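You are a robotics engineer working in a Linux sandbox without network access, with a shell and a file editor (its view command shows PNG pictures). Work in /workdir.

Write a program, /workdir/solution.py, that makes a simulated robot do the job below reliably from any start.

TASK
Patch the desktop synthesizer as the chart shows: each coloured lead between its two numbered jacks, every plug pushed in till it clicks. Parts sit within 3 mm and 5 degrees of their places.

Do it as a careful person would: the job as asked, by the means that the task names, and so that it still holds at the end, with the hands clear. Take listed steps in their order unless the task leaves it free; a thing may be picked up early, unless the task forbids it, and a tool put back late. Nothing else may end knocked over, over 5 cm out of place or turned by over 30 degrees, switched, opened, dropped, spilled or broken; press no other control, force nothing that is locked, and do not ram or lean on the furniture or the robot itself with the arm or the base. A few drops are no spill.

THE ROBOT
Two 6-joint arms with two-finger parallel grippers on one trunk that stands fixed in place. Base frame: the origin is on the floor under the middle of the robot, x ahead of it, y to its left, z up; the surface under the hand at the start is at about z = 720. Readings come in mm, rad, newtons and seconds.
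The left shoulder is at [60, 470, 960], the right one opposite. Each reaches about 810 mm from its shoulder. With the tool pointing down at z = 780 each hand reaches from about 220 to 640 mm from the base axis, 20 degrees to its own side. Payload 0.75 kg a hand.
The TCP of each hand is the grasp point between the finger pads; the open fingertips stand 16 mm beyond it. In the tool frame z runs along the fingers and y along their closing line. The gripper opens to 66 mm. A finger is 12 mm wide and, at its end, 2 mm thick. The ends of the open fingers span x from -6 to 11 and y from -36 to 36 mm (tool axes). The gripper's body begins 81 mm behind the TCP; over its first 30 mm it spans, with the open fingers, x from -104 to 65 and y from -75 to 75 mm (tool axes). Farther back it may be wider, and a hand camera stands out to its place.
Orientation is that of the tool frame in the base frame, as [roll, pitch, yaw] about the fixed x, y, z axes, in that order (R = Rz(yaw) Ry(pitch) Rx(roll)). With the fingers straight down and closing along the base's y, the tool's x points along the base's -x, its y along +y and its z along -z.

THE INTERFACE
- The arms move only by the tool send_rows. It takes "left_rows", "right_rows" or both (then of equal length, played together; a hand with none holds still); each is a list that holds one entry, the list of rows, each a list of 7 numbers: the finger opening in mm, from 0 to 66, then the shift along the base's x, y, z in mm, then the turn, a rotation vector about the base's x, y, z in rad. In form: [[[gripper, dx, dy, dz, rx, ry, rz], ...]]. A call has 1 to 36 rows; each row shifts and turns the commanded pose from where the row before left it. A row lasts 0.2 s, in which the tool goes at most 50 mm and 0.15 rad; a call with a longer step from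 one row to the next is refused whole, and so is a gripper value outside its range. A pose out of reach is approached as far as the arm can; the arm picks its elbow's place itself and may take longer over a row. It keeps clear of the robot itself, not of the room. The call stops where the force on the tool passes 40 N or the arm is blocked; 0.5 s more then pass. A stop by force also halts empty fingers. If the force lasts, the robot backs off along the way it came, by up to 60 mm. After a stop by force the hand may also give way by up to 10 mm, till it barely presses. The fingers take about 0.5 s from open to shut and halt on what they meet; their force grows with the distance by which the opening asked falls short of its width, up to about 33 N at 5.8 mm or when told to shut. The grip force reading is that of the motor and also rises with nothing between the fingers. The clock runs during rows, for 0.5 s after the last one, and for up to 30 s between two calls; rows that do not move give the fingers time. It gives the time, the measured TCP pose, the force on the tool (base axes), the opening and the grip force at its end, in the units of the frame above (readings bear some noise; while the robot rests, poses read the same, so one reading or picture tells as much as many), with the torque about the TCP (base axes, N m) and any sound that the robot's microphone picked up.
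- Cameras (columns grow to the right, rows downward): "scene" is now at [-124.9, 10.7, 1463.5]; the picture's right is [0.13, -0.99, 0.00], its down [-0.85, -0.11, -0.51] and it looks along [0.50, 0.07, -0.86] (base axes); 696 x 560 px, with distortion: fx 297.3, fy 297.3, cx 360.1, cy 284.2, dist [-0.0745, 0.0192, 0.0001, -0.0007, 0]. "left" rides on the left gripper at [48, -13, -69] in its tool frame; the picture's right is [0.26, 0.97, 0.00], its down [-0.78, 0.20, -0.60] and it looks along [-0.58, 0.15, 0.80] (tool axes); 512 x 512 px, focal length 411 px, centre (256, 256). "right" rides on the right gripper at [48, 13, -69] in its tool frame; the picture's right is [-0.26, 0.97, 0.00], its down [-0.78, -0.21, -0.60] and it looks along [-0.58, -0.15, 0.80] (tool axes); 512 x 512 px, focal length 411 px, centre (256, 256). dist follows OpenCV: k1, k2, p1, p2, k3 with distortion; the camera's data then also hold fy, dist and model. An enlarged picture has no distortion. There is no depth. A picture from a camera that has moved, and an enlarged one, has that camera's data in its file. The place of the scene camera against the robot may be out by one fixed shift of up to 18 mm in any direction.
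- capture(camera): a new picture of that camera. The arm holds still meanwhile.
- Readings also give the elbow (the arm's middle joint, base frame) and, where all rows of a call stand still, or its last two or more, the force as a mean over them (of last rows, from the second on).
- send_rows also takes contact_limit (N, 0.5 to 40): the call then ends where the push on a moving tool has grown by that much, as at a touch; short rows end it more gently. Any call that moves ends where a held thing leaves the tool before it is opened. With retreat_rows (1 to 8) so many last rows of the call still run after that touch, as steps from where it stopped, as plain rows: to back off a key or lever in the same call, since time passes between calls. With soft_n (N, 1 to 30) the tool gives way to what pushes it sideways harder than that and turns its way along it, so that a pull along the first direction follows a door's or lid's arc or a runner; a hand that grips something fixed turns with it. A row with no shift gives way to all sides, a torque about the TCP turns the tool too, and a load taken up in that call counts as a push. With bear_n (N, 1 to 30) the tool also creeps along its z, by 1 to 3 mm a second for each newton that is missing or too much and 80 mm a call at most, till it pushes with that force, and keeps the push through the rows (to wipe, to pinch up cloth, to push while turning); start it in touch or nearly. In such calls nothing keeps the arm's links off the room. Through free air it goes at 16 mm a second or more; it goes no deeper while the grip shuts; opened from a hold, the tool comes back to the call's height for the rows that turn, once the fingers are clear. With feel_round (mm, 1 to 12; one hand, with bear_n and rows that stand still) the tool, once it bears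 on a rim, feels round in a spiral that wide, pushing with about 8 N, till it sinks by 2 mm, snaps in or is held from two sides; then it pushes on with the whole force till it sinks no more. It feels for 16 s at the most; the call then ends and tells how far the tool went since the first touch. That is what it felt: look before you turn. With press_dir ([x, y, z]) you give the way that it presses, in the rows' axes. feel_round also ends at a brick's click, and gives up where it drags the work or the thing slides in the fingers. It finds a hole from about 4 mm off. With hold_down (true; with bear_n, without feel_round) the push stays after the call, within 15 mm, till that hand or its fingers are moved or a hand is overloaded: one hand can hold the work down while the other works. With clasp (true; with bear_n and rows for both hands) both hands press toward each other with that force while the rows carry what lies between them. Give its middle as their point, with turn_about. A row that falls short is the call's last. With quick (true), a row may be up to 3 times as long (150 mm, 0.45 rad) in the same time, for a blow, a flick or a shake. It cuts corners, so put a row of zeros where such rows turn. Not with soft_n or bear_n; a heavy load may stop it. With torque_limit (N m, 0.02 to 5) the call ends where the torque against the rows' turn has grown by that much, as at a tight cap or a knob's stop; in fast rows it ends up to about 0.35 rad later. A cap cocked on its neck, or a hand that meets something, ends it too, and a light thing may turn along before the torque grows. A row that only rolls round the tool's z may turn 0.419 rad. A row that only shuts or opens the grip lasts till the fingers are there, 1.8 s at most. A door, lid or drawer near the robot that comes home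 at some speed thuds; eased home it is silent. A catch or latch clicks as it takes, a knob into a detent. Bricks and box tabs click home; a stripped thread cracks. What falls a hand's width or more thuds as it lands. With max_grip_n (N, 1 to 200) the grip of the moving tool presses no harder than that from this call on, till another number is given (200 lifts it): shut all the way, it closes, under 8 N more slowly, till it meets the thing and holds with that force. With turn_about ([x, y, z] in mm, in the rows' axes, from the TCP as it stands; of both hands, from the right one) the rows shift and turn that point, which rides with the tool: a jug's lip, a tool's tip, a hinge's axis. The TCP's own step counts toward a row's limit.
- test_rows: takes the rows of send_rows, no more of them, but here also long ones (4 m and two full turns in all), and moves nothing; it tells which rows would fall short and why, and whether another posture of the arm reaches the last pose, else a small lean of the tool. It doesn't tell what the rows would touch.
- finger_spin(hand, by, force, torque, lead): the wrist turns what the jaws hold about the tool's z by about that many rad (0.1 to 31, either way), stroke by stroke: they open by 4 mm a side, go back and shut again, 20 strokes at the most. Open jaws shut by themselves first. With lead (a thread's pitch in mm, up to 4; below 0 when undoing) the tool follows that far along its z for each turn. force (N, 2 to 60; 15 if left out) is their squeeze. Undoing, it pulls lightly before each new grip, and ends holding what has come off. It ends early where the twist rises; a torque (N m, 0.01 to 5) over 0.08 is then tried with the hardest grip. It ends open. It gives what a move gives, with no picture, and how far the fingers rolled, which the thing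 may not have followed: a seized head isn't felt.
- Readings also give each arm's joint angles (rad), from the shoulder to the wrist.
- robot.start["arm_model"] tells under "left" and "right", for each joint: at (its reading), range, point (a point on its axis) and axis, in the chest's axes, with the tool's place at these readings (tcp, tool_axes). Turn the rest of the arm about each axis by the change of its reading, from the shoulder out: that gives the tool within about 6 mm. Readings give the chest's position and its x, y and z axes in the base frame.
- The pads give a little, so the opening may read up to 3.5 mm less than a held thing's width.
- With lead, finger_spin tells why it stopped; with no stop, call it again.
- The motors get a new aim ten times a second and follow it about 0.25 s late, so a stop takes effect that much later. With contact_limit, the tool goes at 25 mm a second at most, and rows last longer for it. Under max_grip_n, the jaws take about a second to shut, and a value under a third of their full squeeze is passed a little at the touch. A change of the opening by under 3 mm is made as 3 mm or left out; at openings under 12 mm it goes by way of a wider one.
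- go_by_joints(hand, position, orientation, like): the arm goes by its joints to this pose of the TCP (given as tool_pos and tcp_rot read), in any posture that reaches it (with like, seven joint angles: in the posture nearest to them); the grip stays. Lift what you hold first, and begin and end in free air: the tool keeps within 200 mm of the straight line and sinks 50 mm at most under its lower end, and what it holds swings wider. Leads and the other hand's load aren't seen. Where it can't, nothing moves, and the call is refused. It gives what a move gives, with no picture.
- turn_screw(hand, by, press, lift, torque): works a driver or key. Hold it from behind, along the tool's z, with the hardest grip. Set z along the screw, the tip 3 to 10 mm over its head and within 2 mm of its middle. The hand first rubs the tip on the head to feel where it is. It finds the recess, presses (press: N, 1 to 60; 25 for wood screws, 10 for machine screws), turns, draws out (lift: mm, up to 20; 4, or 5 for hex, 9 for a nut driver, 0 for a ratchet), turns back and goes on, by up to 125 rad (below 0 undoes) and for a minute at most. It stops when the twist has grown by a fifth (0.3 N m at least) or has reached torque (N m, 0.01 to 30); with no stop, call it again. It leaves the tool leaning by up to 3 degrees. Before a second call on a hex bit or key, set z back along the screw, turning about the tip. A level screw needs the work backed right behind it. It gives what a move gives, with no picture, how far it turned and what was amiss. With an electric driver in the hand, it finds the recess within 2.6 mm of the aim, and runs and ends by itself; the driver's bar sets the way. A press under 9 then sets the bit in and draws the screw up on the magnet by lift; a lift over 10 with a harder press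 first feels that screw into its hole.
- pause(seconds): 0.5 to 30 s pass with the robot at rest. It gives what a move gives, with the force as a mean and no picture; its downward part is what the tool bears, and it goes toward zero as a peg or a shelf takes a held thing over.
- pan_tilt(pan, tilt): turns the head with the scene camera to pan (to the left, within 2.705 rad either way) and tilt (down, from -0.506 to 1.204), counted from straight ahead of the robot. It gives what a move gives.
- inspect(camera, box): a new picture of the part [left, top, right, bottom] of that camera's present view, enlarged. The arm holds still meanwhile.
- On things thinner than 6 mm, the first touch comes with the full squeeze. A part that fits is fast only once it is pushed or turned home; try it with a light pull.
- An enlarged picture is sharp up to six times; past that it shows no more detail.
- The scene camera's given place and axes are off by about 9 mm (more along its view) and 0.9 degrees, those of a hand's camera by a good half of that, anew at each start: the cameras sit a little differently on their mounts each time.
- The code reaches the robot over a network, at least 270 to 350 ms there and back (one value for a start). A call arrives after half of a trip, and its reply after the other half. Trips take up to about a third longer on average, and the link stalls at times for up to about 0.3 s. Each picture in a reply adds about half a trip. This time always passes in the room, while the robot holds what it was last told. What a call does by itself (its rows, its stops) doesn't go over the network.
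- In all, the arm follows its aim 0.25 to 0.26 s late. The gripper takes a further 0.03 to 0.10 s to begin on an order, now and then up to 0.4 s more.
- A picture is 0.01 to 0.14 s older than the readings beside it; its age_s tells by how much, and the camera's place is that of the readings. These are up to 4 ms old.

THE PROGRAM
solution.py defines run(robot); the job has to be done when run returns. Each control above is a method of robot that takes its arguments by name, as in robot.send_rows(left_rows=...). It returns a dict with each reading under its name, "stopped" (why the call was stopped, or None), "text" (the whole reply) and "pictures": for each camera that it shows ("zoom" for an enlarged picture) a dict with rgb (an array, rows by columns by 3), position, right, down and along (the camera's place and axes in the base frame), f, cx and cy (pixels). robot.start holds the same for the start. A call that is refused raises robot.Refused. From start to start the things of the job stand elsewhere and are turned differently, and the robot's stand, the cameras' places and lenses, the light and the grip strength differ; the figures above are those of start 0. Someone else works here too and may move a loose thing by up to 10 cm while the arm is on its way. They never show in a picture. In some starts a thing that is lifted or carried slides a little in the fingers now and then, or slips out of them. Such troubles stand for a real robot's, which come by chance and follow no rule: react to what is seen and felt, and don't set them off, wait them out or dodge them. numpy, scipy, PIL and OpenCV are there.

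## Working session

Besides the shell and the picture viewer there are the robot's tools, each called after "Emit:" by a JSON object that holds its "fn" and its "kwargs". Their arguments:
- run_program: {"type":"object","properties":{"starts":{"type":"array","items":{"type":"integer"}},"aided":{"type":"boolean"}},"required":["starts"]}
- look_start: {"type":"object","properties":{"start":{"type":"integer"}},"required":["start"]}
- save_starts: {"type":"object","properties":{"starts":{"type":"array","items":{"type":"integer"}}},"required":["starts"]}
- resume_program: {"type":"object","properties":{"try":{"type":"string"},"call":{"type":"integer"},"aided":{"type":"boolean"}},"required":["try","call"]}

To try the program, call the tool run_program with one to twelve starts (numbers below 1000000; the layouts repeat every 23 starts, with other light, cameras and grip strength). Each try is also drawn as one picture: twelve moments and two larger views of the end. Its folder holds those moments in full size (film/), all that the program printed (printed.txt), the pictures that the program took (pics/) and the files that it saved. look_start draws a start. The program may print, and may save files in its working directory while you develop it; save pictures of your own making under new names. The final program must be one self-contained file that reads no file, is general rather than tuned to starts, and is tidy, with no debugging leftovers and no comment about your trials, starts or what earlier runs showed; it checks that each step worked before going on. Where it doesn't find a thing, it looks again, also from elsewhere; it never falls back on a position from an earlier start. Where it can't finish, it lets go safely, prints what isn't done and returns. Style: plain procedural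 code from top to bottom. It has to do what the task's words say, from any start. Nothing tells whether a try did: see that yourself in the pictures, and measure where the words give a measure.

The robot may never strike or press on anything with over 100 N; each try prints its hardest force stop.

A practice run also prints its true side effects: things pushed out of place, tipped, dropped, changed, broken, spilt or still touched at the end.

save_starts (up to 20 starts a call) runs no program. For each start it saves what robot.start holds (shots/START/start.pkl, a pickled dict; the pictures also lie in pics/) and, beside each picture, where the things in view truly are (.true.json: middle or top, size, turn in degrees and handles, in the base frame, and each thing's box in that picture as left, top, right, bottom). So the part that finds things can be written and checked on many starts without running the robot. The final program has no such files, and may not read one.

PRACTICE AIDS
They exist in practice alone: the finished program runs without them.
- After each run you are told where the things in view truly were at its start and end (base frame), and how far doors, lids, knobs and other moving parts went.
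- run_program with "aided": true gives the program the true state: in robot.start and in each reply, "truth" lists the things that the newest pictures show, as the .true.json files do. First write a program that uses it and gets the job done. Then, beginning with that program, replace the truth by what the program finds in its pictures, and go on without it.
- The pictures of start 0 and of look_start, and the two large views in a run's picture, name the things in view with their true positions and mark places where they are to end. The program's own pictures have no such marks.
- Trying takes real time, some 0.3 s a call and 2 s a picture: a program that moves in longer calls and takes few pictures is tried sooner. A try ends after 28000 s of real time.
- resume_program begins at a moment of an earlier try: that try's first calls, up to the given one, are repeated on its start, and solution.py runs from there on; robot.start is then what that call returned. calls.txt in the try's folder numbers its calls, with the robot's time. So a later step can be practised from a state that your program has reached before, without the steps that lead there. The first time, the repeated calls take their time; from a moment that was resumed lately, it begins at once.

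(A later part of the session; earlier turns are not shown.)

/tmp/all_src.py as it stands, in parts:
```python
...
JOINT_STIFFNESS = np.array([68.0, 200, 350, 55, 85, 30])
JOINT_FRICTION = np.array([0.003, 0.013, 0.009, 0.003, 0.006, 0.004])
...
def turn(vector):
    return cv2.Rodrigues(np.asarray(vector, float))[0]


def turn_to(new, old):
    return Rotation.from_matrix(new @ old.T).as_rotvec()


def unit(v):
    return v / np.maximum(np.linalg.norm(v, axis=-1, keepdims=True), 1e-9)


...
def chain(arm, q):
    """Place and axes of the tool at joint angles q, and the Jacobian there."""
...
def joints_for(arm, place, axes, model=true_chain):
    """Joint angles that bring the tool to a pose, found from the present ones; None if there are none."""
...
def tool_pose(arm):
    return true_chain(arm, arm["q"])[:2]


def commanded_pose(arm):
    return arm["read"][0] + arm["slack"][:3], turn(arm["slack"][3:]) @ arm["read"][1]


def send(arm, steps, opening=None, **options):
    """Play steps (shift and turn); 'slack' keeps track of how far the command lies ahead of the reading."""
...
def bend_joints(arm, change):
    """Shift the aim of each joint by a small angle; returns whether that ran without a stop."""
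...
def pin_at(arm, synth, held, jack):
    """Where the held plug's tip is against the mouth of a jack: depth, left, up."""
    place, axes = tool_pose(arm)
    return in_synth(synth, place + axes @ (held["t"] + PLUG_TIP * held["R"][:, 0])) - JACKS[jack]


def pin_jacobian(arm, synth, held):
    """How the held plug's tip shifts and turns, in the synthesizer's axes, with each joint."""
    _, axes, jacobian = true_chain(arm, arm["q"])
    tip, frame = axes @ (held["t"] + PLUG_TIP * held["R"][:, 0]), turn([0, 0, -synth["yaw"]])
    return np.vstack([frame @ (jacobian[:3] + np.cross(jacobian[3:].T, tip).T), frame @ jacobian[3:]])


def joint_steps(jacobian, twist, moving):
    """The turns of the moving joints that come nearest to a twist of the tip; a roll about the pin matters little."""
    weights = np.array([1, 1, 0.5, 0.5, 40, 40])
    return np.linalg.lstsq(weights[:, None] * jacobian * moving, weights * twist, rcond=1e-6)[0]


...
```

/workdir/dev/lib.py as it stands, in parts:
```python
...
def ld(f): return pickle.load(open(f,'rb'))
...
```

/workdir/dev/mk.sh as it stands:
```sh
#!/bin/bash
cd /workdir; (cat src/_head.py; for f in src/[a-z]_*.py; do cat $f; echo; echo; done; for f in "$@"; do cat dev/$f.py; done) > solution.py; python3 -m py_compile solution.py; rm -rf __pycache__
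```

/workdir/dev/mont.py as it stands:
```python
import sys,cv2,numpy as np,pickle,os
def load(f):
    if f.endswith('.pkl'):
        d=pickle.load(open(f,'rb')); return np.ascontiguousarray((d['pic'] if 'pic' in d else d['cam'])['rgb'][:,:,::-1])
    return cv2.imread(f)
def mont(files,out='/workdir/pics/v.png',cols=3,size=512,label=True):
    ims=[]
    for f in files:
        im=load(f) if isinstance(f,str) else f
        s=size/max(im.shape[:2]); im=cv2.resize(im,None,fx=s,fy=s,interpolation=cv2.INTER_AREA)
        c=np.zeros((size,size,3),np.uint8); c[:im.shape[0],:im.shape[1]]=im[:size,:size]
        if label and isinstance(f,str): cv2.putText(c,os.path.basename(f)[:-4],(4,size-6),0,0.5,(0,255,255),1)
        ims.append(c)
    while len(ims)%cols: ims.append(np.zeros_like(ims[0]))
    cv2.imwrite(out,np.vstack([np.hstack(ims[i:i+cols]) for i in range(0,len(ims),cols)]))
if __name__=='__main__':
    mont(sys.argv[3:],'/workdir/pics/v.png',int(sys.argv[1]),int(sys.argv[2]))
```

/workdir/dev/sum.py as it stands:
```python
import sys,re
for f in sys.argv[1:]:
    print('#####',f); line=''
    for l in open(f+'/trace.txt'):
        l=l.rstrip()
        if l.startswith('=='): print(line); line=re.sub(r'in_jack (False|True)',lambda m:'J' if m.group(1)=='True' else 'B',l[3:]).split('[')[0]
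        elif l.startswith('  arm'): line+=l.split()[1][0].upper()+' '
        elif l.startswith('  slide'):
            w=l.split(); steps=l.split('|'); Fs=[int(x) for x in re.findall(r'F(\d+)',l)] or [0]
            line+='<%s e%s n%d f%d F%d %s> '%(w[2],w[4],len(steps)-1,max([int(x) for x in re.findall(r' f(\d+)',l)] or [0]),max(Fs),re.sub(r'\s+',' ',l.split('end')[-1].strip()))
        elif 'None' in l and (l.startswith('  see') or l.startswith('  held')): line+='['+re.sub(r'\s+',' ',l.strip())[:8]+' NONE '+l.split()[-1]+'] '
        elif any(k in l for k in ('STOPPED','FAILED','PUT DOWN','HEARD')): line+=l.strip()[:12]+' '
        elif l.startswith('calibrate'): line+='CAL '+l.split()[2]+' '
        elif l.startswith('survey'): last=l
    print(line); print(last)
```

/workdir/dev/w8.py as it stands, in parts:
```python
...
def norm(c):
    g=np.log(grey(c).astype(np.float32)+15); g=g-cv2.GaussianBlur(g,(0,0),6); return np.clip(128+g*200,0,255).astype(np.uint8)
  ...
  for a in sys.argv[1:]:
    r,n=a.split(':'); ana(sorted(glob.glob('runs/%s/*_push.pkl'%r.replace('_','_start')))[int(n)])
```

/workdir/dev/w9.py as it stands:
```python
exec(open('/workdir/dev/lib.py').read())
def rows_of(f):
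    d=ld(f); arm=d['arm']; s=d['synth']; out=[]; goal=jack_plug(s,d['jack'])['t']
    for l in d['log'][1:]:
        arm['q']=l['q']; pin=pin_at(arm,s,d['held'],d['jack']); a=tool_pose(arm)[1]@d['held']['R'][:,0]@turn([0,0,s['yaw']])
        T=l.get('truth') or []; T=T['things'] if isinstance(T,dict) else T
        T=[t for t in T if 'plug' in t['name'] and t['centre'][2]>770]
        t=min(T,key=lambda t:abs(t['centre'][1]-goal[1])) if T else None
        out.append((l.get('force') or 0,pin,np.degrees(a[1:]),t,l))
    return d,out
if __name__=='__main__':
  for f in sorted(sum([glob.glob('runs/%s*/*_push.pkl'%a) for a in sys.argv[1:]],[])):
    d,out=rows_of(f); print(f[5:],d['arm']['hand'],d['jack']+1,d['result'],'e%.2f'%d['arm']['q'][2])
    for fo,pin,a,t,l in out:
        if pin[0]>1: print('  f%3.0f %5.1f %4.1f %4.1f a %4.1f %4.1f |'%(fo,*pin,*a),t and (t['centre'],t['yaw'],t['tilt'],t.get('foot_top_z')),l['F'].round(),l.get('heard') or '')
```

```bash
cd /workdir && cat > dev/w11.py <<'E'
exec(open('/workdir/dev/lib.py').read())
f5=lambda v,f='%5.1f':' '.join(f%x for x in v)
for a in sys.argv[1:]:
    r,n=a.split(':'); d=ld(sorted(glob.glob('runs/%s/*_push.pkl'%r.replace('_','_start')))[int(n)]); arm=d['arm']; q0=d['log'][0]['q']
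    print(a,arm['hand'],d['jack']+1,q0)
    for l in d['log'][1:]:
        arm['q']=l['q']; qa=joints_for(arm,*l['aim'],model=chain); J=chain(arm,l['q'])[2]
        tau=-(J[:3].T@l['F']/1000+J[3:].T@np.array(l['T']))
        print(f5(pin_at(arm,d['synth'],d['held'],d['jack'])[:1]),'| dq',f5((l['q']-q0)*1000,'%4.1f'),'| K*lead',f5((qa-l['q'])*JOINT_STIFFNESS),'| tau',f5(tau),'|',f5(l['drift'],'%4.1f')); q0=l['q']
E
python3 dev/w11.py 032_209:3 032_216:3
```

```text
032_209:3 left 6 [ 1.07  0.91  1.08 -0.42  1.03  1.22]
  1.2 | dq -4.3  3.8 -9.4  3.1  6.1 -7.7 | K*lead  -0.3   4.7 -15.1   0.4   1.7  -0.2 | tau   0.6  -1.0  -3.7  -0.2  -2.6   0.0 | -1.0  1.0 -1.0  1.0  1.0 -1.0
  1.3 | dq -0.3  3.4 -6.9  2.9  4.2 -2.2 | K*lead  -0.5   5.0 -15.9   0.2   1.7  -0.2 | tau   0.6  -1.4  -4.9  -0.6  -3.5  -0.0 | -1.0  1.0 -1.0  1.0  1.0 -1.0
  3.0 | dq -1.6  2.0 -1.1 -5.4 -0.2  3.6 | K*lead  -1.6   4.2 -15.2  -0.1   1.4  -0.2 | tau  -0.6  -1.6  -4.1  -1.0  -2.9  -0.1 | -1.0  1.0 -1.0 -1.0  0.8  1.0
  4.2 | dq -2.9  0.6 -0.9  3.6 -4.9 -1.9 | K*lead  -2.0   1.4 -11.8  -0.0   0.4  -0.4 | tau  -2.4   0.4   0.2  -0.5  -0.1   0.0 | -1.0  1.0 -1.0  1.0 -1.0 -0.9
  5.2 | dq -1.8  0.2  5.0 -1.1 -11.2 -0.1 | K*lead  -2.7   1.3 -13.7  -0.1   0.9  -0.5 | tau  -3.7   2.7   3.6  -0.6   2.0  -0.1 | -1.0  1.0  1.0 -0.1 -1.0 -0.9
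  5.4 | dq -0.7 -1.3  3.7  0.7 -5.2 -0.2 | K*lead  -3.6   1.4 -15.3  -0.3   0.9  -0.5 | tau  -4.6   1.6   1.3  -0.9   0.5  -0.0 | -1.0 -0.3  1.0  0.6 -1.0 -1.0
  8.8 | dq -5.9  1.3 -2.7  1.3 -7.1 -3.8 | K*lead  -4.6   0.8 -14.7  -0.8   1.3  -0.3 | tau  -5.8  -0.2   0.8  -1.5   0.9   0.0 | -1.0  1.0 -1.0  1.0 -1.0 -1.0
  8.9 | dq -1.1 -0.5  0.7  3.1 -1.8 -2.7 | K*lead  -4.0   1.1 -14.7  -0.4   0.9  -0.3 | tau  -4.7  -0.6  -1.0  -1.2  -0.5   0.1 | -1.0  0.5 -0.3  1.0 -1.0 -1.0
  9.1 | dq -0.5 -0.3  0.1  0.7 -1.2  1.0 | K*lead  -5.3   0.9 -15.1  -0.9   0.8  -0.3 | tau  -4.5  -4.6  -7.5  -2.3  -4.0   0.1 | -1.0  0.3 -0.2  1.0 -1.0 -0.0
  9.7 | dq -1.1  0.3 -1.3  1.3 -1.2  0.7 | K*lead  -6.4   0.6 -15.0  -1.3   0.6  -0.3 | tau  -7.1  -0.7  -0.9  -2.0  -0.3   0.0 | -1.0  0.5 -1.0  1.0 -1.0  0.7
  9.9 | dq  0.2 -0.4  1.3 -2.3 -1.9  0.9 | K*lead  -7.1   0.6 -15.7  -1.3   0.5  -0.4 | tau  -6.8  -3.5  -5.5  -2.5  -2.7   0.1 | -0.8  0.1  0.3 -1.0 -1.0  1.0
 10.3 | dq -0.8  1.1 -0.7  0.7 -2.1 -0.0 | K*lead  -8.2   0.2 -15.8  -1.6   0.4  -0.4 | tau  -8.6  -2.7  -4.2  -2.8  -2.1   0.1 | -1.0  1.0 -0.4 -0.3 -1.0  1.0
 10.4 | dq -0.7  0.9 -1.9  2.6  1.4 -2.5 | K*lead  -8.2  -0.2 -15.5  -1.7  -0.0  -0.3 | tau  -7.9  -4.0  -6.8  -3.0  -3.5   0.1 | -1.0  1.0 -1.0  1.0  0.4 -1.0
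 10.5 | dq -0.2 -0.1  0.1  0.1 -0.5 -1.2 | K*lead  -8.2  -0.5 -16.1  -1.8  -0.4  -0.3 | tau  -8.2  -2.3  -4.0  -3.0  -2.1  -0.1 | -1.0  0.9 -0.9  1.0 -0.1 -1.0
 10.8 | dq -0.7  0.0  0.3  0.7 -2.1 -0.0 | K*lead  -8.2  -0.8 -16.7  -1.9  -0.6  -0.3 | tau  -9.8  -0.9  -2.0  -2.8  -1.0   0.0 | -1.0  0.9 -0.6  1.0 -1.0 -1.0
 10.8 | dq  0.2  0.7 -1.4  0.1  1.2  3.6 | K*lead  -8.2  -1.2 -16.6  -1.9  -1.1  -0.5 | tau  -8.7  -1.6  -3.4  -3.2  -1.9  -0.1 | -0.8  1.0 -1.0  1.0  0.2  1.0
 11.7 | dq -1.4 -1.5  3.4 -1.1 -6.0  1.8 | K*lead  -8.1  -1.2 -18.4  -1.9  -0.9  -0.6 | tau  -8.9  -2.8  -5.3  -3.2  -2.9  -0.0 | -1.0 -0.5  1.0 -0.1 -1.0  1.0
 11.9 | dq -0.3  0.2 -0.8  0.2  0.4 -0.6 | K*lead  -8.3  -1.3 -18.1  -1.8  -1.3  -0.7 | tau  -8.6  -3.3  -6.4  -3.1  -3.8   0.1 | -1.0 -0.2  0.2  0.1 -0.6  0.4
 11.9 | dq -3.6 -6.9 11.3  7.9 -10.1 -6.3 | K*lead  -0.3   2.9 -17.1   0.7   2.4  -0.4 | tau   0.4  -2.0  -2.8  -0.2  -1.4   0.1 | -1.0 -1.0  1.0  1.0 -1.0 -1.0
032_216:3 right 6 [ 0.83  0.9   1.11 -0.08  0.66  1.  ]
  1.4 | dq -5.1  9.0 -18.4 12.4 11.4 -14.7 | K*lead  -0.2   3.0 -13.3   0.2   1.6  -0.2 | tau   0.2  -1.1  -4.2   0.1  -2.7   0.1 | -1.0  1.0 -1.0  1.0  1.0 -1.0
  2.0 | dq -0.6  5.8 -14.2  5.6 12.6 -3.5 | K*lead  -0.4   3.2 -13.6   0.2   1.3  -0.3 | tau  -0.3  -1.6  -4.8  -0.1  -3.0   0.0 | -1.0  1.0 -1.0  1.0  1.0 -1.0
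  2.6 | dq -1.8  0.8 -1.2  4.1  0.1 -8.4 | K*lead  -1.4   2.7 -13.7  -0.2   1.0  -0.1 | tau  -0.7  -1.0  -4.1  -0.2  -2.7  -0.0 | -1.0  1.0 -1.0  1.0  1.0 -1.0
  4.1 | dq -1.0  4.2 -5.7 -2.0 -1.3  5.6 | K*lead  -2.4   1.6 -12.5  -0.4   0.9  -0.3 | tau  -2.2   1.0   0.8  -0.5   0.1  -0.1 | -1.0  1.0 -1.0 -1.0 -0.3  1.0
  5.4 | dq -6.2 -0.5  1.4 19.3 -5.7 -25.7 | K*lead  -2.7  -1.0 -10.0  -0.5   0.4  -0.1 | tau  -2.9  -0.9   0.3  -0.6   0.3   0.0 | -1.0  0.5  0.4  1.0 -1.0 -1.0
  7.2 | dq -2.6  0.5  2.3  1.1 -10.7 -1.9 | K*lead  -3.3  -1.3 -11.1  -0.2   0.7  -0.2 | tau  -3.8  -0.2   0.7  -0.7   0.5   0.1 | -1.0  1.0  1.0  1.0 -1.0 -1.0
  7.7 | dq -1.3 -0.3  2.8  3.2 -6.9  5.1 | K*lead  -3.6  -1.3 -12.2  -0.2   1.0  -0.4 | tau  -4.1   0.9   2.4  -0.8   1.4  -0.0 | -1.0  0.7  1.0  1.0 -1.0  1.0
  7.8 | dq -2.6  0.5 -1.2 11.8  1.0 -13.6 | K*lead  -4.2  -1.5 -12.0  -0.6   0.6  -0.1 | tau  -4.3  -1.1  -0.2  -0.8  -0.0   0.1 | -1.0  1.0 -0.2  1.0  0.0 -1.0
  8.0 | dq -0.4  0.0 -0.5 -0.3  0.9 -5.3 | K*lead  -5.4  -1.9 -12.4  -1.1   0.2   0.2 | tau  -5.2  -3.3  -3.3  -1.0  -1.6   0.1 | -1.0  1.0 -0.7  0.7  1.0 -1.0
  8.9 | dq -0.6  0.0  1.6 -0.7 -7.5 15.0 | K*lead  -6.5  -2.2 -13.5  -1.4   0.5  -0.1 | tau  -6.6  -3.5  -2.9  -1.6  -1.0  -0.2 | -1.0  1.0  0.9 -0.0 -1.0  1.0
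  8.9 | dq -0.0  0.5 -1.6 -0.3  2.7 -1.6 | K*lead  -6.8  -2.4 -13.0  -1.0  -0.1  -0.3 | tau  -7.8  -5.0  -6.3  -1.7  -3.1  -0.1 | -1.0  1.0 -0.7 -0.3  1.0 -0.6
  9.9 | dq -1.4 -0.1  1.6 -1.4 -4.5 -3.4 | K*lead  -8.1  -2.7 -14.2  -1.3  -0.0  -0.3 | tau  -8.0  -4.4  -4.5  -1.9  -1.9  -0.1 | -1.0  0.9  0.8 -1.0 -1.0 -1.0
 10.1 | dq -0.7 -0.5  0.8  2.6 -1.7 -5.7 | K*lead  -8.3  -2.6 -14.5  -0.7  -0.2  -0.4 | tau  -8.9  -2.8  -2.2  -1.7  -1.0   0.1 | -1.0  0.4  1.0  1.0 -1.0 -1.0
 10.5 | dq -3.0 -0.7  1.1 12.5 -2.9 -13.2 | K*lead  -8.2  -2.8 -15.4  -1.3  -0.4  -0.1 | tau  -9.0  -3.9  -3.9  -1.7  -1.9   0.0 | -1.0 -0.3  1.0  1.0 -1.0 -1.0
 11.0 | dq -0.6  0.4 -1.0  0.4 -0.6  6.0 | K*lead  -8.2  -3.1 -15.5  -1.2  -0.7  -0.2 | tau  -8.7  -4.3  -3.9  -1.8  -1.8  -0.0 | -1.0  0.0 -0.0  1.0 -1.0  1.0
 11.3 | dq -0.1  0.0  0.5 -1.1 -2.1  4.3 | K*lead  -8.3  -3.3 -16.0  -1.0  -0.9  -0.5 | tau  -8.7  -4.0  -3.7  -2.1  -1.8  -0.3 | -1.0  0.0  0.5 -0.1 -1.0  1.0
 11.5 | dq -1.1  0.2 -0.5  4.0  0.2 -7.7 | K*lead  -8.2  -3.6 -16.3  -1.1  -1.3  -0.4 | tau  -7.8  -8.1  -9.4  -1.5  -4.8  -0.0 | -1.0  0.3  0.1  1.0 -0.8 -1.0
 12.3 | dq -1.8  0.3  0.2  5.2 -5.0  1.2 | K*lead  -8.1  -4.0 -16.9  -1.4  -1.2  -0.5 | tau  -8.5  -4.5  -4.4  -1.9  -2.3  -0.2 | -1.0  0.6  0.2  1.0 -1.0  0.2
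 13.2 | dq -1.7 -0.0  1.4  2.4 -5.2 -9.4 | K*lead  -8.2  -4.1 -17.5  -1.1  -1.1  -0.5 | tau  -8.9  -4.7  -4.2  -1.7  -2.0  -0.0 | -1.0  0.5  1.0  1.0 -1.0 -1.0
 13.4 | dq -0.7 -0.3  1.1  2.6 -2.4 -2.7 | K*lead  -8.4  -4.1 -18.0  -0.7  -1.2  -0.6 | tau  -8.4  -6.4  -7.4  -1.6  -3.7  -0.0 | -1.0  0.3  1.0  1.0 -1.0 -1.0
 13.1 | dq -2.6 -2.4  2.8 14.6 -2.2 -7.7 | K*lead  -0.3   0.0 -12.8   0.4   2.4  -0.3 | tau  -0.5  -4.9  -2.8  -0.1  -0.5   0.0 | -1.0 -1.0  1.0  1.0 -1.0 -1.0
```

```bash
cd /workdir && cat > dev/tune.py <<'E'


def shake(arm, change, swing):
    place, axes = commanded_pose(arm)
    q, steps = joints_for(arm, place, axes, model=chain), []
    if q is None:
        return False
    for share in (-1, 1, -0.8, 0.55, -0.3, 0):
        goal, goal_axes, _ = chain(arm, q + change + share * swing)
        steps += [np.r_[goal - place, turn_to(goal_axes, axes)], np.zeros(6)]
        place, axes = goal, goal_axes
    return not send(arm, steps[:-1])["stopped"]


def lead_of(arm):
    return joints_for(arm, *commanded_pose(arm), model=chain) - arm["q"]


def push_pin(arm, synth, held, jack, aim):
    V = TUNE["V"]
    pin, clicks, moving = pin_at(arm, synth, held, jack), arm["clicks"], np.ones(6)
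    depth, stride, force, inside, lead = pin[0], 0.0, 0.0, False, np.zeros(6)
    wiggle = 0
    for k in range(36):
        short, depth = stride - (pin[0] - depth), pin[0]
        jacobian, change, way = pin_jacobian(arm, synth, held), np.zeros(6), np.array([1.0, 0, 0])
        along = tool_pose(arm)[1] @ held["R"][:, 0] @ turn([0, 0, synth["yaw"]])
        forward = np.sign(joint_steps(jacobian, np.eye(6)[0], np.ones(6)))
        if not inside and depth > 2.8:
            aim, inside = pin * [1, 1, 0.4], True
            moving[1:3] = V in (3, 4)
            change = JOINT_FRICTION * (np.sign(joint_steps(jacobian, np.eye(6)[0], moving).round(6)) * (V != 3) - arm["drift"])
        more = max(np.clip(3 * short / max(stride, 1), -2, 3 if force < 10 else 2), -force) if depth > -0.8 else 0.0
        force, stride = force + more, 2.2 if depth < 7 else 1.0
        if force > (25 if inside else 12 if depth > 1 else 7) or depth > 15.5:
            break
        if np.linalg.norm(arm["slack"][:3]) > 72:
            way -= unit(jacobian[:3, 0]) * unit(jacobian[:3, 0])[0]
        bend = way @ jacobian[:3] * more / 1000 / JOINT_STIFFNESS
        twist = np.r_[stride - short * (depth > -0.8), 0.5 * (aim - pin)[1:] * [not inside, 1],
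                      np.clip(0.5 * np.cross(along, [1, 0, 0]), -0.03, 0.03)]
        steps = joint_steps(jacobian, twist, moving)
        if inside:
            wiggle += force > 9 and V == 2
            low = aim[2] + 0.9 * np.sin(wiggle * np.pi / 2.5) - (pin[2] - 18 * along[2])
            jacobian[2] += 18 * jacobian[4]
            if V in (1, 2):
                twist[2], twist[4] = np.clip(0.8 * low, -1, 1), 0
                weights = np.array([1, 1, 2, 0.5, 10, 40])
                steps = np.linalg.lstsq(weights[:, None] * jacobian * moving, weights * twist, rcond=1e-6)[0]
            else:
                twist[2] = np.clip(0.8 * low, -1, 1)
                steps = joint_steps(jacobian, twist, moving)
        lead += bend
        total = change + bend + steps
        if not (shake(arm, total, TUNE["size"] * JOINT_FRICTION * forward) if inside and V == 3 else bend_joints(arm, total)):
            lead[:] = 0
            break
        pin = pin_at(arm, synth, held, jack)
        if arm["clicks"] > clicks:
            break
    bend_joints(arm, -lead)
    return "home" if arm["clicks"] > clicks and pin[0] > 8 else "stuck" if inside else "missed"


TUNE={'n':0}; _rng=np.random.default_rng()
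_tp=take_plug
def take_plug(arm,*a):
    if not TUNE.get('bag'): TUNE['bag']=list(_rng.permutation([1,2,3,4]))
    TUNE.update(V=int(TUNE['bag'].pop()),size=float(_rng.choice([1.0,1.5])))
    return _tp(arm,*a)
E
dev/mk.sh tune trace
```

```text
(no output)
```

Emit:
{"fn": "run_program", "kwargs": {"starts": [214,216,209,227], "aided": true}}

```text
start 214: the program ran to its end; ended at 1046 s after 670 calls; force stops 0; side effects: none; picture: runs/033_start214/film.png
truly, at the start (base frame, mm): yellow synth plug middle [354.0, 222.0, 754.0], turned -90.0 degrees; yellow synth plug middle [354.0, 158.0, 754.0], turned -90.0 degrees; red synth plug middle [354.0, -18.0, 754.0], turned -90.0 degrees; red synth plug middle [354.0, -82.0, 754.0], turned -90.0 degrees; blue synth plug middle [354.0, 102.0, 754.0], turned -90.0 degrees; blue synth plug middle [354.0, 38.0, 754.0], turned -90.0 degrees; green synth plug middle [354.0, -258.0, 754.0], turned -90.0 degrees; green synth plug middle [354.0, -322.0, 754.0], turned -90.0 degrees; orange synth plug middle [354.0, -138.0, 754.0], turned -90.0 degrees; orange synth plug middle [354.0, -202.0, 754.0], turned -90.0 degrees; purple synth plug middle [354.0, -498.0, 754.0], turned -90.0 degrees; purple synth plug middle [354.0, -562.0, 754.0], turned -90.0 degrees; white synth plug middle [354.0, -378.0, 754.0], turned -90.0 degrees; white synth plug middle [354.0, -442.0, 754.0], turned -90.0 degrees; blue synth lead middle [269.0, 70.0, 751.0]; red synth lead middle [269.0, -50.0, 751.0]
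truly, at the end (base frame, mm): yellow synth plug middle [415.0, 36.0, 778.0], turned -88.0 degrees; yellow synth plug middle [416.0, 9.0, 778.0], turned -91.0 degrees; red synth plug middle [417.0, -20.0, 778.0], turned -88.0 degrees; red synth plug middle [419.0, -103.0, 778.0], turned -88.0 degrees; blue synth plug middle [419.0, -76.0, 778.0], turned -88.0 degrees; blue synth plug middle [423.0, -187.0, 778.0], turned 92.0 degrees; green synth plug middle [421.0, -132.0, 778.0], turned -87.0 degrees; green synth plug middle [425.0, -271.0, 778.0], turned -88.0 degrees; orange synth plug middle [424.0, -215.0, 778.0], turned -88.0 degrees; orange synth plug middle [427.0, -299.0, 778.0], turned -88.0 degrees; purple synth plug middle [424.0, -243.0, 778.0], turned 75.0 degrees; purple synth plug middle [428.0, -355.0, 778.0], turned -88.0 degrees; white synth plug middle [427.0, -327.0, 778.0], turned -88.0 degrees; white synth plug middle [429.0, -383.0, 778.0], turned -88.0 degrees; white synth lead middle [344.0, -357.0, 766.0]; purple synth lead middle [363.0, -296.0, 774.0]
All leads are patched and every plug has clicked home.

start 216: the program ran to its end; ended at 1249 s after 819 calls; force stops 1, the hardest at 40 N; side effects: none; picture: runs/033_start216/film.png
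truly, at the start (base frame, mm): yellow synth plug middle [454.0, 322.0, 754.0], turned -90.0 degrees; yellow synth plug middle [454.0, 258.0, 754.0], turned -90.0 degrees; red synth plug middle [454.0, 82.0, 754.0], turned -90.0 degrees; red synth plug middle [454.0, 18.0, 754.0], turned -90.0 degrees; blue synth plug middle [454.0, 202.0, 754.0], turned -90.0 degrees; blue synth plug middle [454.0, 138.0, 754.0], turned -90.0 degrees; green synth plug middle [454.0, -158.0, 754.0], turned -90.0 degrees; green synth plug middle [454.0, -222.0, 754.0], turned -90.0 degrees; orange synth plug middle [454.0, -38.0, 754.0], turned -90.0 degrees; orange synth plug middle [454.0, -102.0, 754.0], turned -90.0 degrees; purple synth plug middle [454.0, -398.0, 754.0], turned -90.0 degrees; purple synth plug middle [454.0, -462.0, 754.0], turned -90.0 degrees; white synth plug middle [454.0, -278.0, 754.0], turned -90.0 degrees; white synth plug middle [454.0, -342.0, 754.0], turned -90.0 degrees; green synth lead middle [370.0, -190.0, 751.0]; orange synth lead middle [369.0, -70.0, 751.0]
truly, at the end (base frame, mm): yellow synth plug middle [514.0, 137.0, 778.0], turned -88.0 degrees; yellow synth plug middle [515.0, 109.0, 778.0], turned -88.0 degrees; red synth plug middle [515.0, 81.0, 778.0], turned -88.0 degrees; red synth plug middle [516.0, -3.0, 778.0], turned -88.0 degrees; blue synth plug middle [517.0, 25.0, 778.0], turned -88.0 degrees; blue synth plug middle [519.0, -87.0, 778.0], turned -89.0 degrees; green synth plug middle [518.0, -31.0, 778.0], turned -88.0 degrees; green synth plug middle [522.0, -171.0, 778.0], turned -89.0 degrees; orange synth plug middle [520.0, -115.0, 778.0], turned -89.0 degrees; orange synth plug middle [523.0, -199.0, 778.0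], turned -89.0 degrees; purple synth plug middle [522.0, -143.0, 778.0], turned 91.0 degrees; purple synth plug middle [524.0, -255.0, 778.0], turned -89.0 degrees; white synth plug middle [523.0, -227.0, 778.0], turned -88.0 degrees; white synth plug middle [524.0, -283.0, 778.0], turned -88.0 degrees; white synth lead middle [440.0, -256.0, 766.0]; teal band t-shirt middle [399.0, 631.0, 751.0], its own corners (two of the hem, then the upper outer ends) [[401.0, 563.0, 722.0], [396.0, 622.0, 721.0], [497.0, 664.0, 721.0], [325.0, 577.0, 721.0]], the middle of its top edge [409.0, 732.0, 722.0], 21% lying open
All leads are patched and every plug has clicked home.

start 209: the program ran to its end; ended at 988 s after 631 calls; force stops 0; side effects: none; picture: runs/033_start209/film.png
truly, at the start (base frame, mm): yellow synth plug middle [354.0, 322.0, 754.0], turned -90.0 degrees; yellow synth plug middle [354.0, 258.0, 754.0], turned -90.0 degrees; red synth plug middle [354.0, 82.0, 754.0], turned -90.0 degrees; red synth plug middle [354.0, 18.0, 754.0], turned -90.0 degrees; blue synth plug middle [354.0, 202.0, 754.0], turned -90.0 degrees; blue synth plug middle [354.0, 138.0, 754.0], turned -90.0 degrees; green synth plug middle [354.0, -158.0, 754.0], turned -90.0 degrees; green synth plug middle [354.0, -222.0, 754.0], turned -90.0 degrees; orange synth plug middle [354.0, -38.0, 754.0], turned -90.0 degrees; orange synth plug middle [354.0, -102.0, 754.0], turned -90.0 degrees; purple synth plug middle [354.0, -398.0, 754.0], turned -90.0 degrees; purple synth plug middle [354.0, -462.0, 754.0], turned -90.0 degrees; white synth plug middle [354.0, -278.0, 754.0], turned -90.0 degrees; white synth plug middle [354.0, -342.0, 754.0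], turned -90.0 degrees; red synth lead middle [269.0, 50.0, 751.0]; blue synth lead middle [269.0, 170.0, 751.0]
truly, at the end (base frame, mm): yellow synth plug middle [413.0, 140.0, 778.0], turned -90.0 degrees; yellow synth plug middle [412.0, 112.0, 778.0], turned -92.0 degrees; red synth plug middle [413.0, 84.0, 778.0], turned -90.0 degrees; red synth plug middle [413.0, 0.0, 778.0], turned -90.0 degrees; blue synth plug middle [413.0, 28.0, 778.0], turned -90.0 degrees; blue synth plug middle [412.0, -84.0, 778.0], turned 90.0 degrees; green synth plug middle [412.0, -28.0, 778.0], turned -89.0 degrees; green synth plug middle [412.0, -168.0, 778.0], turned -90.0 degrees; orange synth plug middle [413.0, -112.0, 778.0], turned -90.0 degrees; orange synth plug middle [413.0, -196.0, 778.0], turned -90.0 degrees; purple synth plug middle [413.0, -140.0, 778.0], turned 71.0 degrees; purple synth plug middle [412.0, -252.0, 778.0], turned -90.0 degrees; white synth plug middle [413.0, -224.0, 778.0], turned -90.0 degrees; white synth plug middle [412.0, -280.0, 778.0], turned -90.0 degrees; white synth lead middle [329.0, -251.0, 766.0]; blue lead plug middle [470.0, 447.0, 727.0], turned -178.0 degrees
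All leads are patched and every plug has clicked home.

start 227: the program ran to its end; ended at 1018 s after 658 calls; force stops 0; side effects: none; picture: runs/033_start227/film.png
truly, at the start (base frame, mm): yellow synth plug middle [454.0, 372.0, 754.0], turned -90.0 degrees; yellow synth plug middle [454.0, 308.0, 754.0], turned -90.0 degrees; red synth plug middle [454.0, 132.0, 754.0], turned -90.0 degrees; red synth plug middle [454.0, 68.0, 754.0], turned -90.0 degrees; blue synth plug middle [454.0, 252.0, 754.0], turned -90.0 degrees; blue synth plug middle [454.0, 188.0, 754.0], turned -90.0 degrees; green synth plug middle [454.0, -108.0, 754.0], turned -90.0 degrees; green synth plug middle [454.0, -172.0, 754.0], turned -90.0 degrees; orange synth plug middle [454.0, 12.0, 754.0], turned -90.0 degrees; orange synth plug middle [454.0, -52.0, 754.0], turned -90.0 degrees; purple synth plug middle [454.0, -348.0, 754.0], turned -90.0 degrees; purple synth plug middle [454.0, -412.0, 754.0], turned -90.0 degrees; white synth plug middle [454.0, -228.0, 754.0], turned -90.0 degrees; white synth plug middle [454.0, -292.0, 754.0], turned -90.0 degrees; green synth lead middle [370.0, -140.0, 751.0]; red synth lead middle [369.0, 100.0, 751.0]
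truly, at the end (base frame, mm): yellow synth plug middle [513.0, 190.0, 778.0], turned -90.0 degrees; yellow synth plug middle [512.0, 162.0, 778.0], turned -91.0 degrees; red synth plug middle [512.0, 134.0, 778.0], turned -90.0 degrees; red synth plug middle [512.0, 50.0, 778.0], turned -90.0 degrees; blue synth plug middle [512.0, 78.0, 778.0], turned -90.0 degrees; blue synth plug middle [513.0, -34.0, 778.0], turned -91.0 degrees; green synth plug middle [513.0, 22.0, 778.0], turned -89.0 degrees; green synth plug middle [513.0, -118.0, 778.0], turned -90.0 degrees; orange synth plug middle [513.0, -62.0, 778.0], turned -90.0 degrees; orange synth plug middle [513.0, -146.0, 778.0], turned -90.0 degrees; purple synth plug middle [512.0, -90.0, 778.0], turned -88.0 degrees; purple synth plug middle [512.0, -202.0, 778.0], turned -90.0 degrees; white synth plug middle [513.0, -174.0, 778.0], turned -90.0 degrees; white synth plug middle [512.0, -230.0, 778.0], turned -90.0 degrees; white synth lead middle [429.0, -202.0, 766.0]; teal band t-shirt middle [399.0, 681.0, 751.0], its own corners (two of the hem, then the upper outer ends) [[401.0, 613.0, 722.0], [396.0, 672.0, 721.0], [497.0, 714.0, 721.0], [325.0, 627.0, 721.0]], the middle of its top edge [409.0, 782.0, 722.0], 21% lying open
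All leads are patched and every plug has clicked home.
```

```bash
cd /workdir; cat > dev/w12.py <<'E'
exec(open('/workdir/dev/w9.py').read().split("if __name__")[0])
R=[]
for f in sorted(sum([glob.glob('runs/%s*/*_push.pkl'%a) for a in sys.argv[1:] if a!='-q'],[])):
    d,out=rows_of(f); T=d['tune']; ins=[o for o in out[:-1] if o[1][0]>5 and o[3]]
    if not ins: print(f,'missed',d['result']); continue
    first=pin_at(dict(d['arm'],q=d['log'][0]['q']),d['synth'],d['held'],d['jack'])[0]<2
    def others(l): return {(t['name'],round(t['centre'][1]/14)):t['centre'][0] for t in l['truth'] if 'plug' in t['name'] and t['centre'][2]>770}
    tilt=np.array([o[3]['tilt']-90 for o in ins]); z=np.array([o[1][2] for o in ins]); y=np.array([o[1][1] for o in ins])*d['arm']['side']
    R.append(dict(V=T.get('V',0),size=T.get('size',0) if T.get('V')==3 else 0,f=max(o[0] for o in out[:-1]),home=d['result']=='home',tilt=np.abs(tilt[-3:]).mean(),first=first,start=f.split('/')[1],n=len(out),d=ins[-1][1][0],
        s='%s %s%-2d %s e%.2f %-5s f%2.0f F%2.0f n%2d d%4.1f z %4.1f..%4.1f y %4.1f..%4.1f tilt %s'%(f[14:-9],d['arm']['hand'][0],d['jack']+1,'B' if first else 'J',d['arm']['q'][2],d['result'],max(o[0] for o in out[:-1]),max(np.linalg.norm(o[4]['F']) for o in out),len(out),ins[-1][1][0],z.min(),z.max(),y.min(),y.max(),''.join('%+d'%t if t else '.' for t in tilt[-10:]))))
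for V in sorted({(r['V'],r['size']) for r in R}):
    S=[r for r in R if (r['V'],r['size'])==V]
    print('V',V,'n',len(S),'home %.2f f %.1f tilt %.2f steps %.1f'%tuple(np.mean([[r['home'],r['f'],r['tilt'],r['n']] for r in S],0)))
    if '-q' not in sys.argv:
        for r in S: print('   ',r['s'])
E
python3 dev/w12.py 033; python3 dev/sum.py runs/033_* | grep -E "NONE|FAIL|STOP|PUT|CAL|HEARD|miss|###|survey" | cut -c1-220
```

```text
V (1, 0) n 17 home 0.82 f 15.3 tilt 1.27 steps 14.9
    209/017 r13 B e1.95 home  f11 F13 n14 d14.1 z -0.7.. 0.8 y -0.6..-0.1 tilt .......-1-1-2
    209/049 l3  B e1.52 home  f19 F19 n17 d15.2 z -0.5.. 0.6 y -0.9..-0.6 tilt .-1.....-1-1-1
    209/081 r14 B e2.04 home  f15 F15 n14 d13.5 z -0.0.. 0.3 y -0.7..-0.3 tilt +1+1+1+1+1....-1
    209/121 r11 B e1.77 home  f22 F19 n18 d15.1 z -0.8.. 0.9 y -0.6.. 0.1 tilt ..-1-1.-1-1-1-1-1
    214/033 r3  B e1.18 home  f19 F24 n15 d14.6 z -0.4.. 0.6 y -1.1..-0.5 tilt ...+1+1+1+1+1+1.
    214/057 r12 B e2.14 home  f20 F19 n16 d14.7 z -0.5.. 1.3 y -1.4..-1.1 tilt +1+1+1+1+1+1+1+1+1-1
    214/091 r16 B e2.33 stuck f 2 F12 n 9 d25.8 z  0.1.. 5.8 y  0.2.. 3.8 tilt -1-1-1-3-4
    214/129 r11 B e2.02 home  f17 F16 n16 d13.3 z -0.5.. 0.4 y -0.4.. 0.1 tilt .-1-2-2-2-2-2-2-2-2
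    216/017 r13 B e1.63 home  f14 F16 n15 d14.6 z -0.5.. 0.6 y -0.7..-0.3 tilt +1+1+1.....-1-1
    216/049 l3  B e1.13 home  f15 F20 n15 d13.8 z -0.6.. 1.1 y -0.5..-0.2 tilt +1+1+1+1+1+1+1..-1
    216/077 l5  B e0.99 home  f18 F24 n16 d13.5 z -0.3.. 0.1 y -0.9..-0.1 tilt .-1-1-1-1-1-1-1-1-1
    216/115 r15 B e1.65 stuck f18 F19 n16 d19.0 z -0.5.. 1.5 y -1.3.. 0.7 tilt -2-2-2-2-2-3-3-3-3-4
    216/156 l2  B e1.22 home  f 7 F19 n12 d13.8 z -0.3.. 0.1 y -0.4..-0.2 tilt .......+1
    227/041 r12 B e1.37 home  f12 F19 n14 d14.9 z -0.4.. 0.5 y -0.5.. 0.5 tilt .+1+1+1+1+1+1+1+1.
    227/073 l9  B e1.04 stuck f24 F27 n19 d11.7 z  0.1.. 3.0 y -0.6.. 1.6 tilt -2-2-2-3-3-4-2-3-2-3
    227/103 r15 B e1.53 home  f12 F19 n13 d12.9 z -1.2.. 0.8 y -0.5.. 0.2 tilt -1-1-1-1-1-2-3
    227/119 l1  B e1.61 home  f12 F14 n15 d14.7 z -0.8.. 0.3 y -0.6.. 0.2 tilt .......-1.-1
V (2, 0) n 16 home 0.88 f 14.0 tilt 0.92 steps 13.4
    209/033 r7  B e1.27 home  f13 F15 n13 d13.6 z -1.1.. 1.9 y -0.3.. 0.4 tilt +3+3+2+2+2+2..-1
    209/065 l5  B e1.25 home  f17 F20 n17 d15.5 z -0.4.. 0.9 y -1.1..-0.4 tilt -1-1-1-1-2-1-1...
    209/105 l2  B e1.63 home  f15 F14 n15 d13.3 z -0.4.. 0.4 y -0.8..-0.5 tilt ......-1-1-1-1
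    214/025 r10 B e1.96 home  f 7 F12 n12 d13.8 z -0.0.. 0.4 y -0.2.. 0.2 tilt .-1-1-1....
    214/049 r7  B e1.69 home  f11 F16 n14 d14.8 z -0.2.. 0.7 y -0.6.. 0.1 tilt -1-1-1-1-1-1-1-1-1
    214/097 r16 J e2.27 home  f 4 F 8 n 5 d11.8 z -1.0..-0.8 y -0.1.. 0.1 tilt ....
    214/113 l2  B e1.12 home  f19 F23 n17 d16.8 z -0.3.. 2.0 y -0.6.. 0.3 tilt +2+2+3+3+3+3+3+1..
    216/041 r12 B e1.53 home  f18 F17 n18 d15.2 z -0.4.. 0.9 y -0.5.. 0.1 tilt -1-1-1-2-1-2-1-1-1-1
    216/057 r6  B e1.11 stuck f24 F19 n18 d 9.6 z -2.5.. 1.1 y -1.6.. 0.7 tilt -3-3-4-4-4-4-4-4-4-4
    216/097 r14 B e1.71 home  f15 F14 n17 d14.2 z -0.7.. 1.2 y -1.2..-0.8 tilt +1+1..-1-2-1-1-1-1
    216/121 r15 J e1.90 stuck f10 F14 n 6 d16.4 z -2.2.. 0.7 y -1.8.. 0.7 tilt -3-3-2-2-3
    216/140 r15 J e1.70 home  f13 F10 n 8 d14.5 z -1.4.. 1.1 y -0.3.. 0.1 tilt +1+1..-1-1-1
    227/017 r13 B e1.48 home  f12 F15 n14 d13.7 z -0.3.. 0.6 y -0.5.. 0.2 tilt -1-1-1-1-1.-1-1
    227/065 l5  B e1.17 home  f17 F20 n16 d14.1 z -0.3.. 0.8 y -0.1.. 0.5 tilt +1+1+1......-1
    227/079 r9  J e1.19 home  f13 F19 n 8 d14.8 z -0.9.. 0.9 y -0.5.. 0.9 tilt +1+1+1+1+1.-1
    227/127 l2  B e1.52 home  f15 F20 n16 d13.5 z -0.3.. 0.7 y -0.3.. 0.4 tilt .......-1-1-1
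V (3, 1.0) n 10 home 0.90 f 14.5 tilt 1.10 steps 14.8
    209/073 r9  B e1.50 home  f 8 F12 n12 d13.4 z  0.1.. 1.7 y -0.0.. 0.4 tilt +1-4-3-3-1.+2
    209/089 r16 B e2.17 home  f12 F14 n14 d12.9 z  0.6.. 1.5 y -1.2..-0.9 tilt +1+1+1+1+1+1+2+2+2+2
    214/017 r13 B e2.15 home  f15 F21 n17 d16.4 z -0.3.. 0.6 y  0.1.. 0.7 tilt .....-1-1-1-2-2
    214/083 r14 B e2.11 home  f17 F25 n18 d14.7 z -0.5.. 1.1 y -0.4.. 0.1 tilt -3-3-2-2-1-1-1.-1-1
    214/105 l1  B e1.25 home  f11 F16 n13 d14.6 z -0.1.. 0.2 y -0.3..-0.2 tilt ..-1.-1.-1-1
    216/025 r10 B e1.30 home  f14 F16 n14 d14.1 z -0.0.. 0.3 y -0.4..-0.1 tilt +1+1+1+1+1+1+1+1+1.
    216/063 l6  J e0.99 stuck f23 F23 n13 d11.5 z -1.3.. 1.1 y -1.0.. 0.2 tilt +2+3+3+3+3+2+1+1..
    216/129 r11 B e1.35 home  f22 F28 n20 d16.1 z -0.3.. 1.1 y -1.4..-0.7 tilt -4-4-3-3-3-3-3-2-2-2
    216/148 l1  B e1.30 home  f11 F18 n14 d14.4 z  0.5.. 1.0 y -0.1.. 0.3 tilt -1-2-2-2-1-1-1-1
    227/025 r10 B e1.04 home  f11 F26 n13 d14.1 z  0.2.. 0.8 y  0.2.. 0.9 tilt .-1-1-1-1-1-1-1-1
V (3, 1.5) n 5 home 1.00 f 13.8 tilt 0.53 steps 14.8
    209/025 r10 B e1.63 home  f11 F15 n13 d14.6 z -0.2.. 0.1 y  0.1.. 0.3 tilt -1.-1......
    214/073 r9  B e1.85 home  f11 F14 n14 d14.2 z -0.3.. 0.2 y -0.5..-0.2 tilt -1-1-1.-1-1.-1-1
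    216/089 r9  B e1.05 home  f18 F24 n18 d15.5 z -1.0.. 1.6 y -0.7..-0.0 tilt -2-3-3-1.-1..-1-1
    227/049 l3  B e1.37 home  f19 F18 n17 d14.8 z -0.0.. 1.2 y -0.2.. 0.4 tilt -1-1-1..+1+1+2+1+1
    227/095 r16 B e1.69 home  f10 F12 n12 d13.0 z -0.2.. 0.2 y -0.4..-0.1 tilt ........
V (4, 0) n 14 home 0.93 f 19.4 tilt 0.71 steps 16.4
    209/041 r12 B e1.83 home  f23 F30 n18 d13.6 z  0.0.. 0.3 y -0.0.. 0.4 tilt .........-1
    209/057 l6  B e1.02 home  f23 F34 n18 d14.8 z -0.4..-0.2 y -0.8..-0.1 tilt ..........
    209/097 l1  B e1.71 home  f16 F22 n14 d13.4 z -0.2..-0.0 y -1.1..-0.7 tilt ..........
    209/113 r15 B e1.98 home  f18 F27 n16 d12.8 z -0.4.. 0.3 y -0.3..-0.0 tilt .......-1-1-1
    214/041 r6  B e1.56 home  f20 F30 n16 d12.5 z -0.0.. 0.5 y -0.6.. 0.0 tilt ..........
    214/065 r5  B e1.42 home  f12 F24 n14 d14.4 z -0.2.. 0.3 y -0.5.. 0.0 tilt .........
    214/121 r15 B e2.10 home  f19 F31 n17 d13.5 z  0.0.. 0.4 y -0.2.. 0.2 tilt -1-2-2-2-2-2-2-2-2-2
    216/033 r7  B e1.01 home  f24 F35 n20 d14.3 z -0.6.. 0.5 y -1.0..-0.4 tilt ..+1+1-1-1-2-2-2-1
    216/069 r6  J e1.01 stuck f24 F33 n13 d12.7 z -1.0..-0.3 y -1.4..-0.7 tilt +3+3+3+3+3+3+3+3+3+2
    216/106 r16 B e1.79 home  f19 F26 n17 d13.8 z -0.4.. 0.5 y -1.2..-0.8 tilt +1+1.......-2
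    227/033 r7  B e1.08 home  f21 F35 n18 d14.3 z -0.1.. 0.3 y -0.3.. 0.4 tilt ..........
    227/057 l6  B e0.96 home  f20 F38 n17 d13.7 z -0.4..-0.0 y -0.3.. 0.4 tilt .........+1
    227/087 r14 B e1.53 home  f18 F29 n17 d14.2 z -0.3.. 0.2 y -0.3.. 0.1 tilt +1+1+1+1+1+1+1+1+1+1
    227/111 r11 B e1.18 home  f15 F27 n15 d13.9 z -0.5..-0.1 y  0.1.. 0.8 tilt .-1-1-1...-1..
##### runs/033_start209
CAL True CAL True 
survey True [419.5 -62.5 781.6] 0.61 t2329 call 631 #123
##### runs/033_start214
CAL True CAL True 
white 14 B L [see 13 N NONE #76] 
survey True [ 452.  -180.9  773.5] 1.10 t2428 call 670 #131
##### runs/033_start216
CAL True CAL True 
red 6 J L STOPPED stop <stuck e0.92 n13 f23 F23 [11.5 0.2 1.1]> 
blue 9 B L PUT DOWN [-7 
purple 15 J CAL True R <home e1.69 n8 f12 F9 [14.3 -0.1 1.3]> 
survey True [543.3 -80.1 774.5] 2.12 t2903 call 819 #158
##### runs/033_start227
CAL True CAL True 
survey True [515.2 -31.8 773.4] -0.27 t2331 call 658 #129
```

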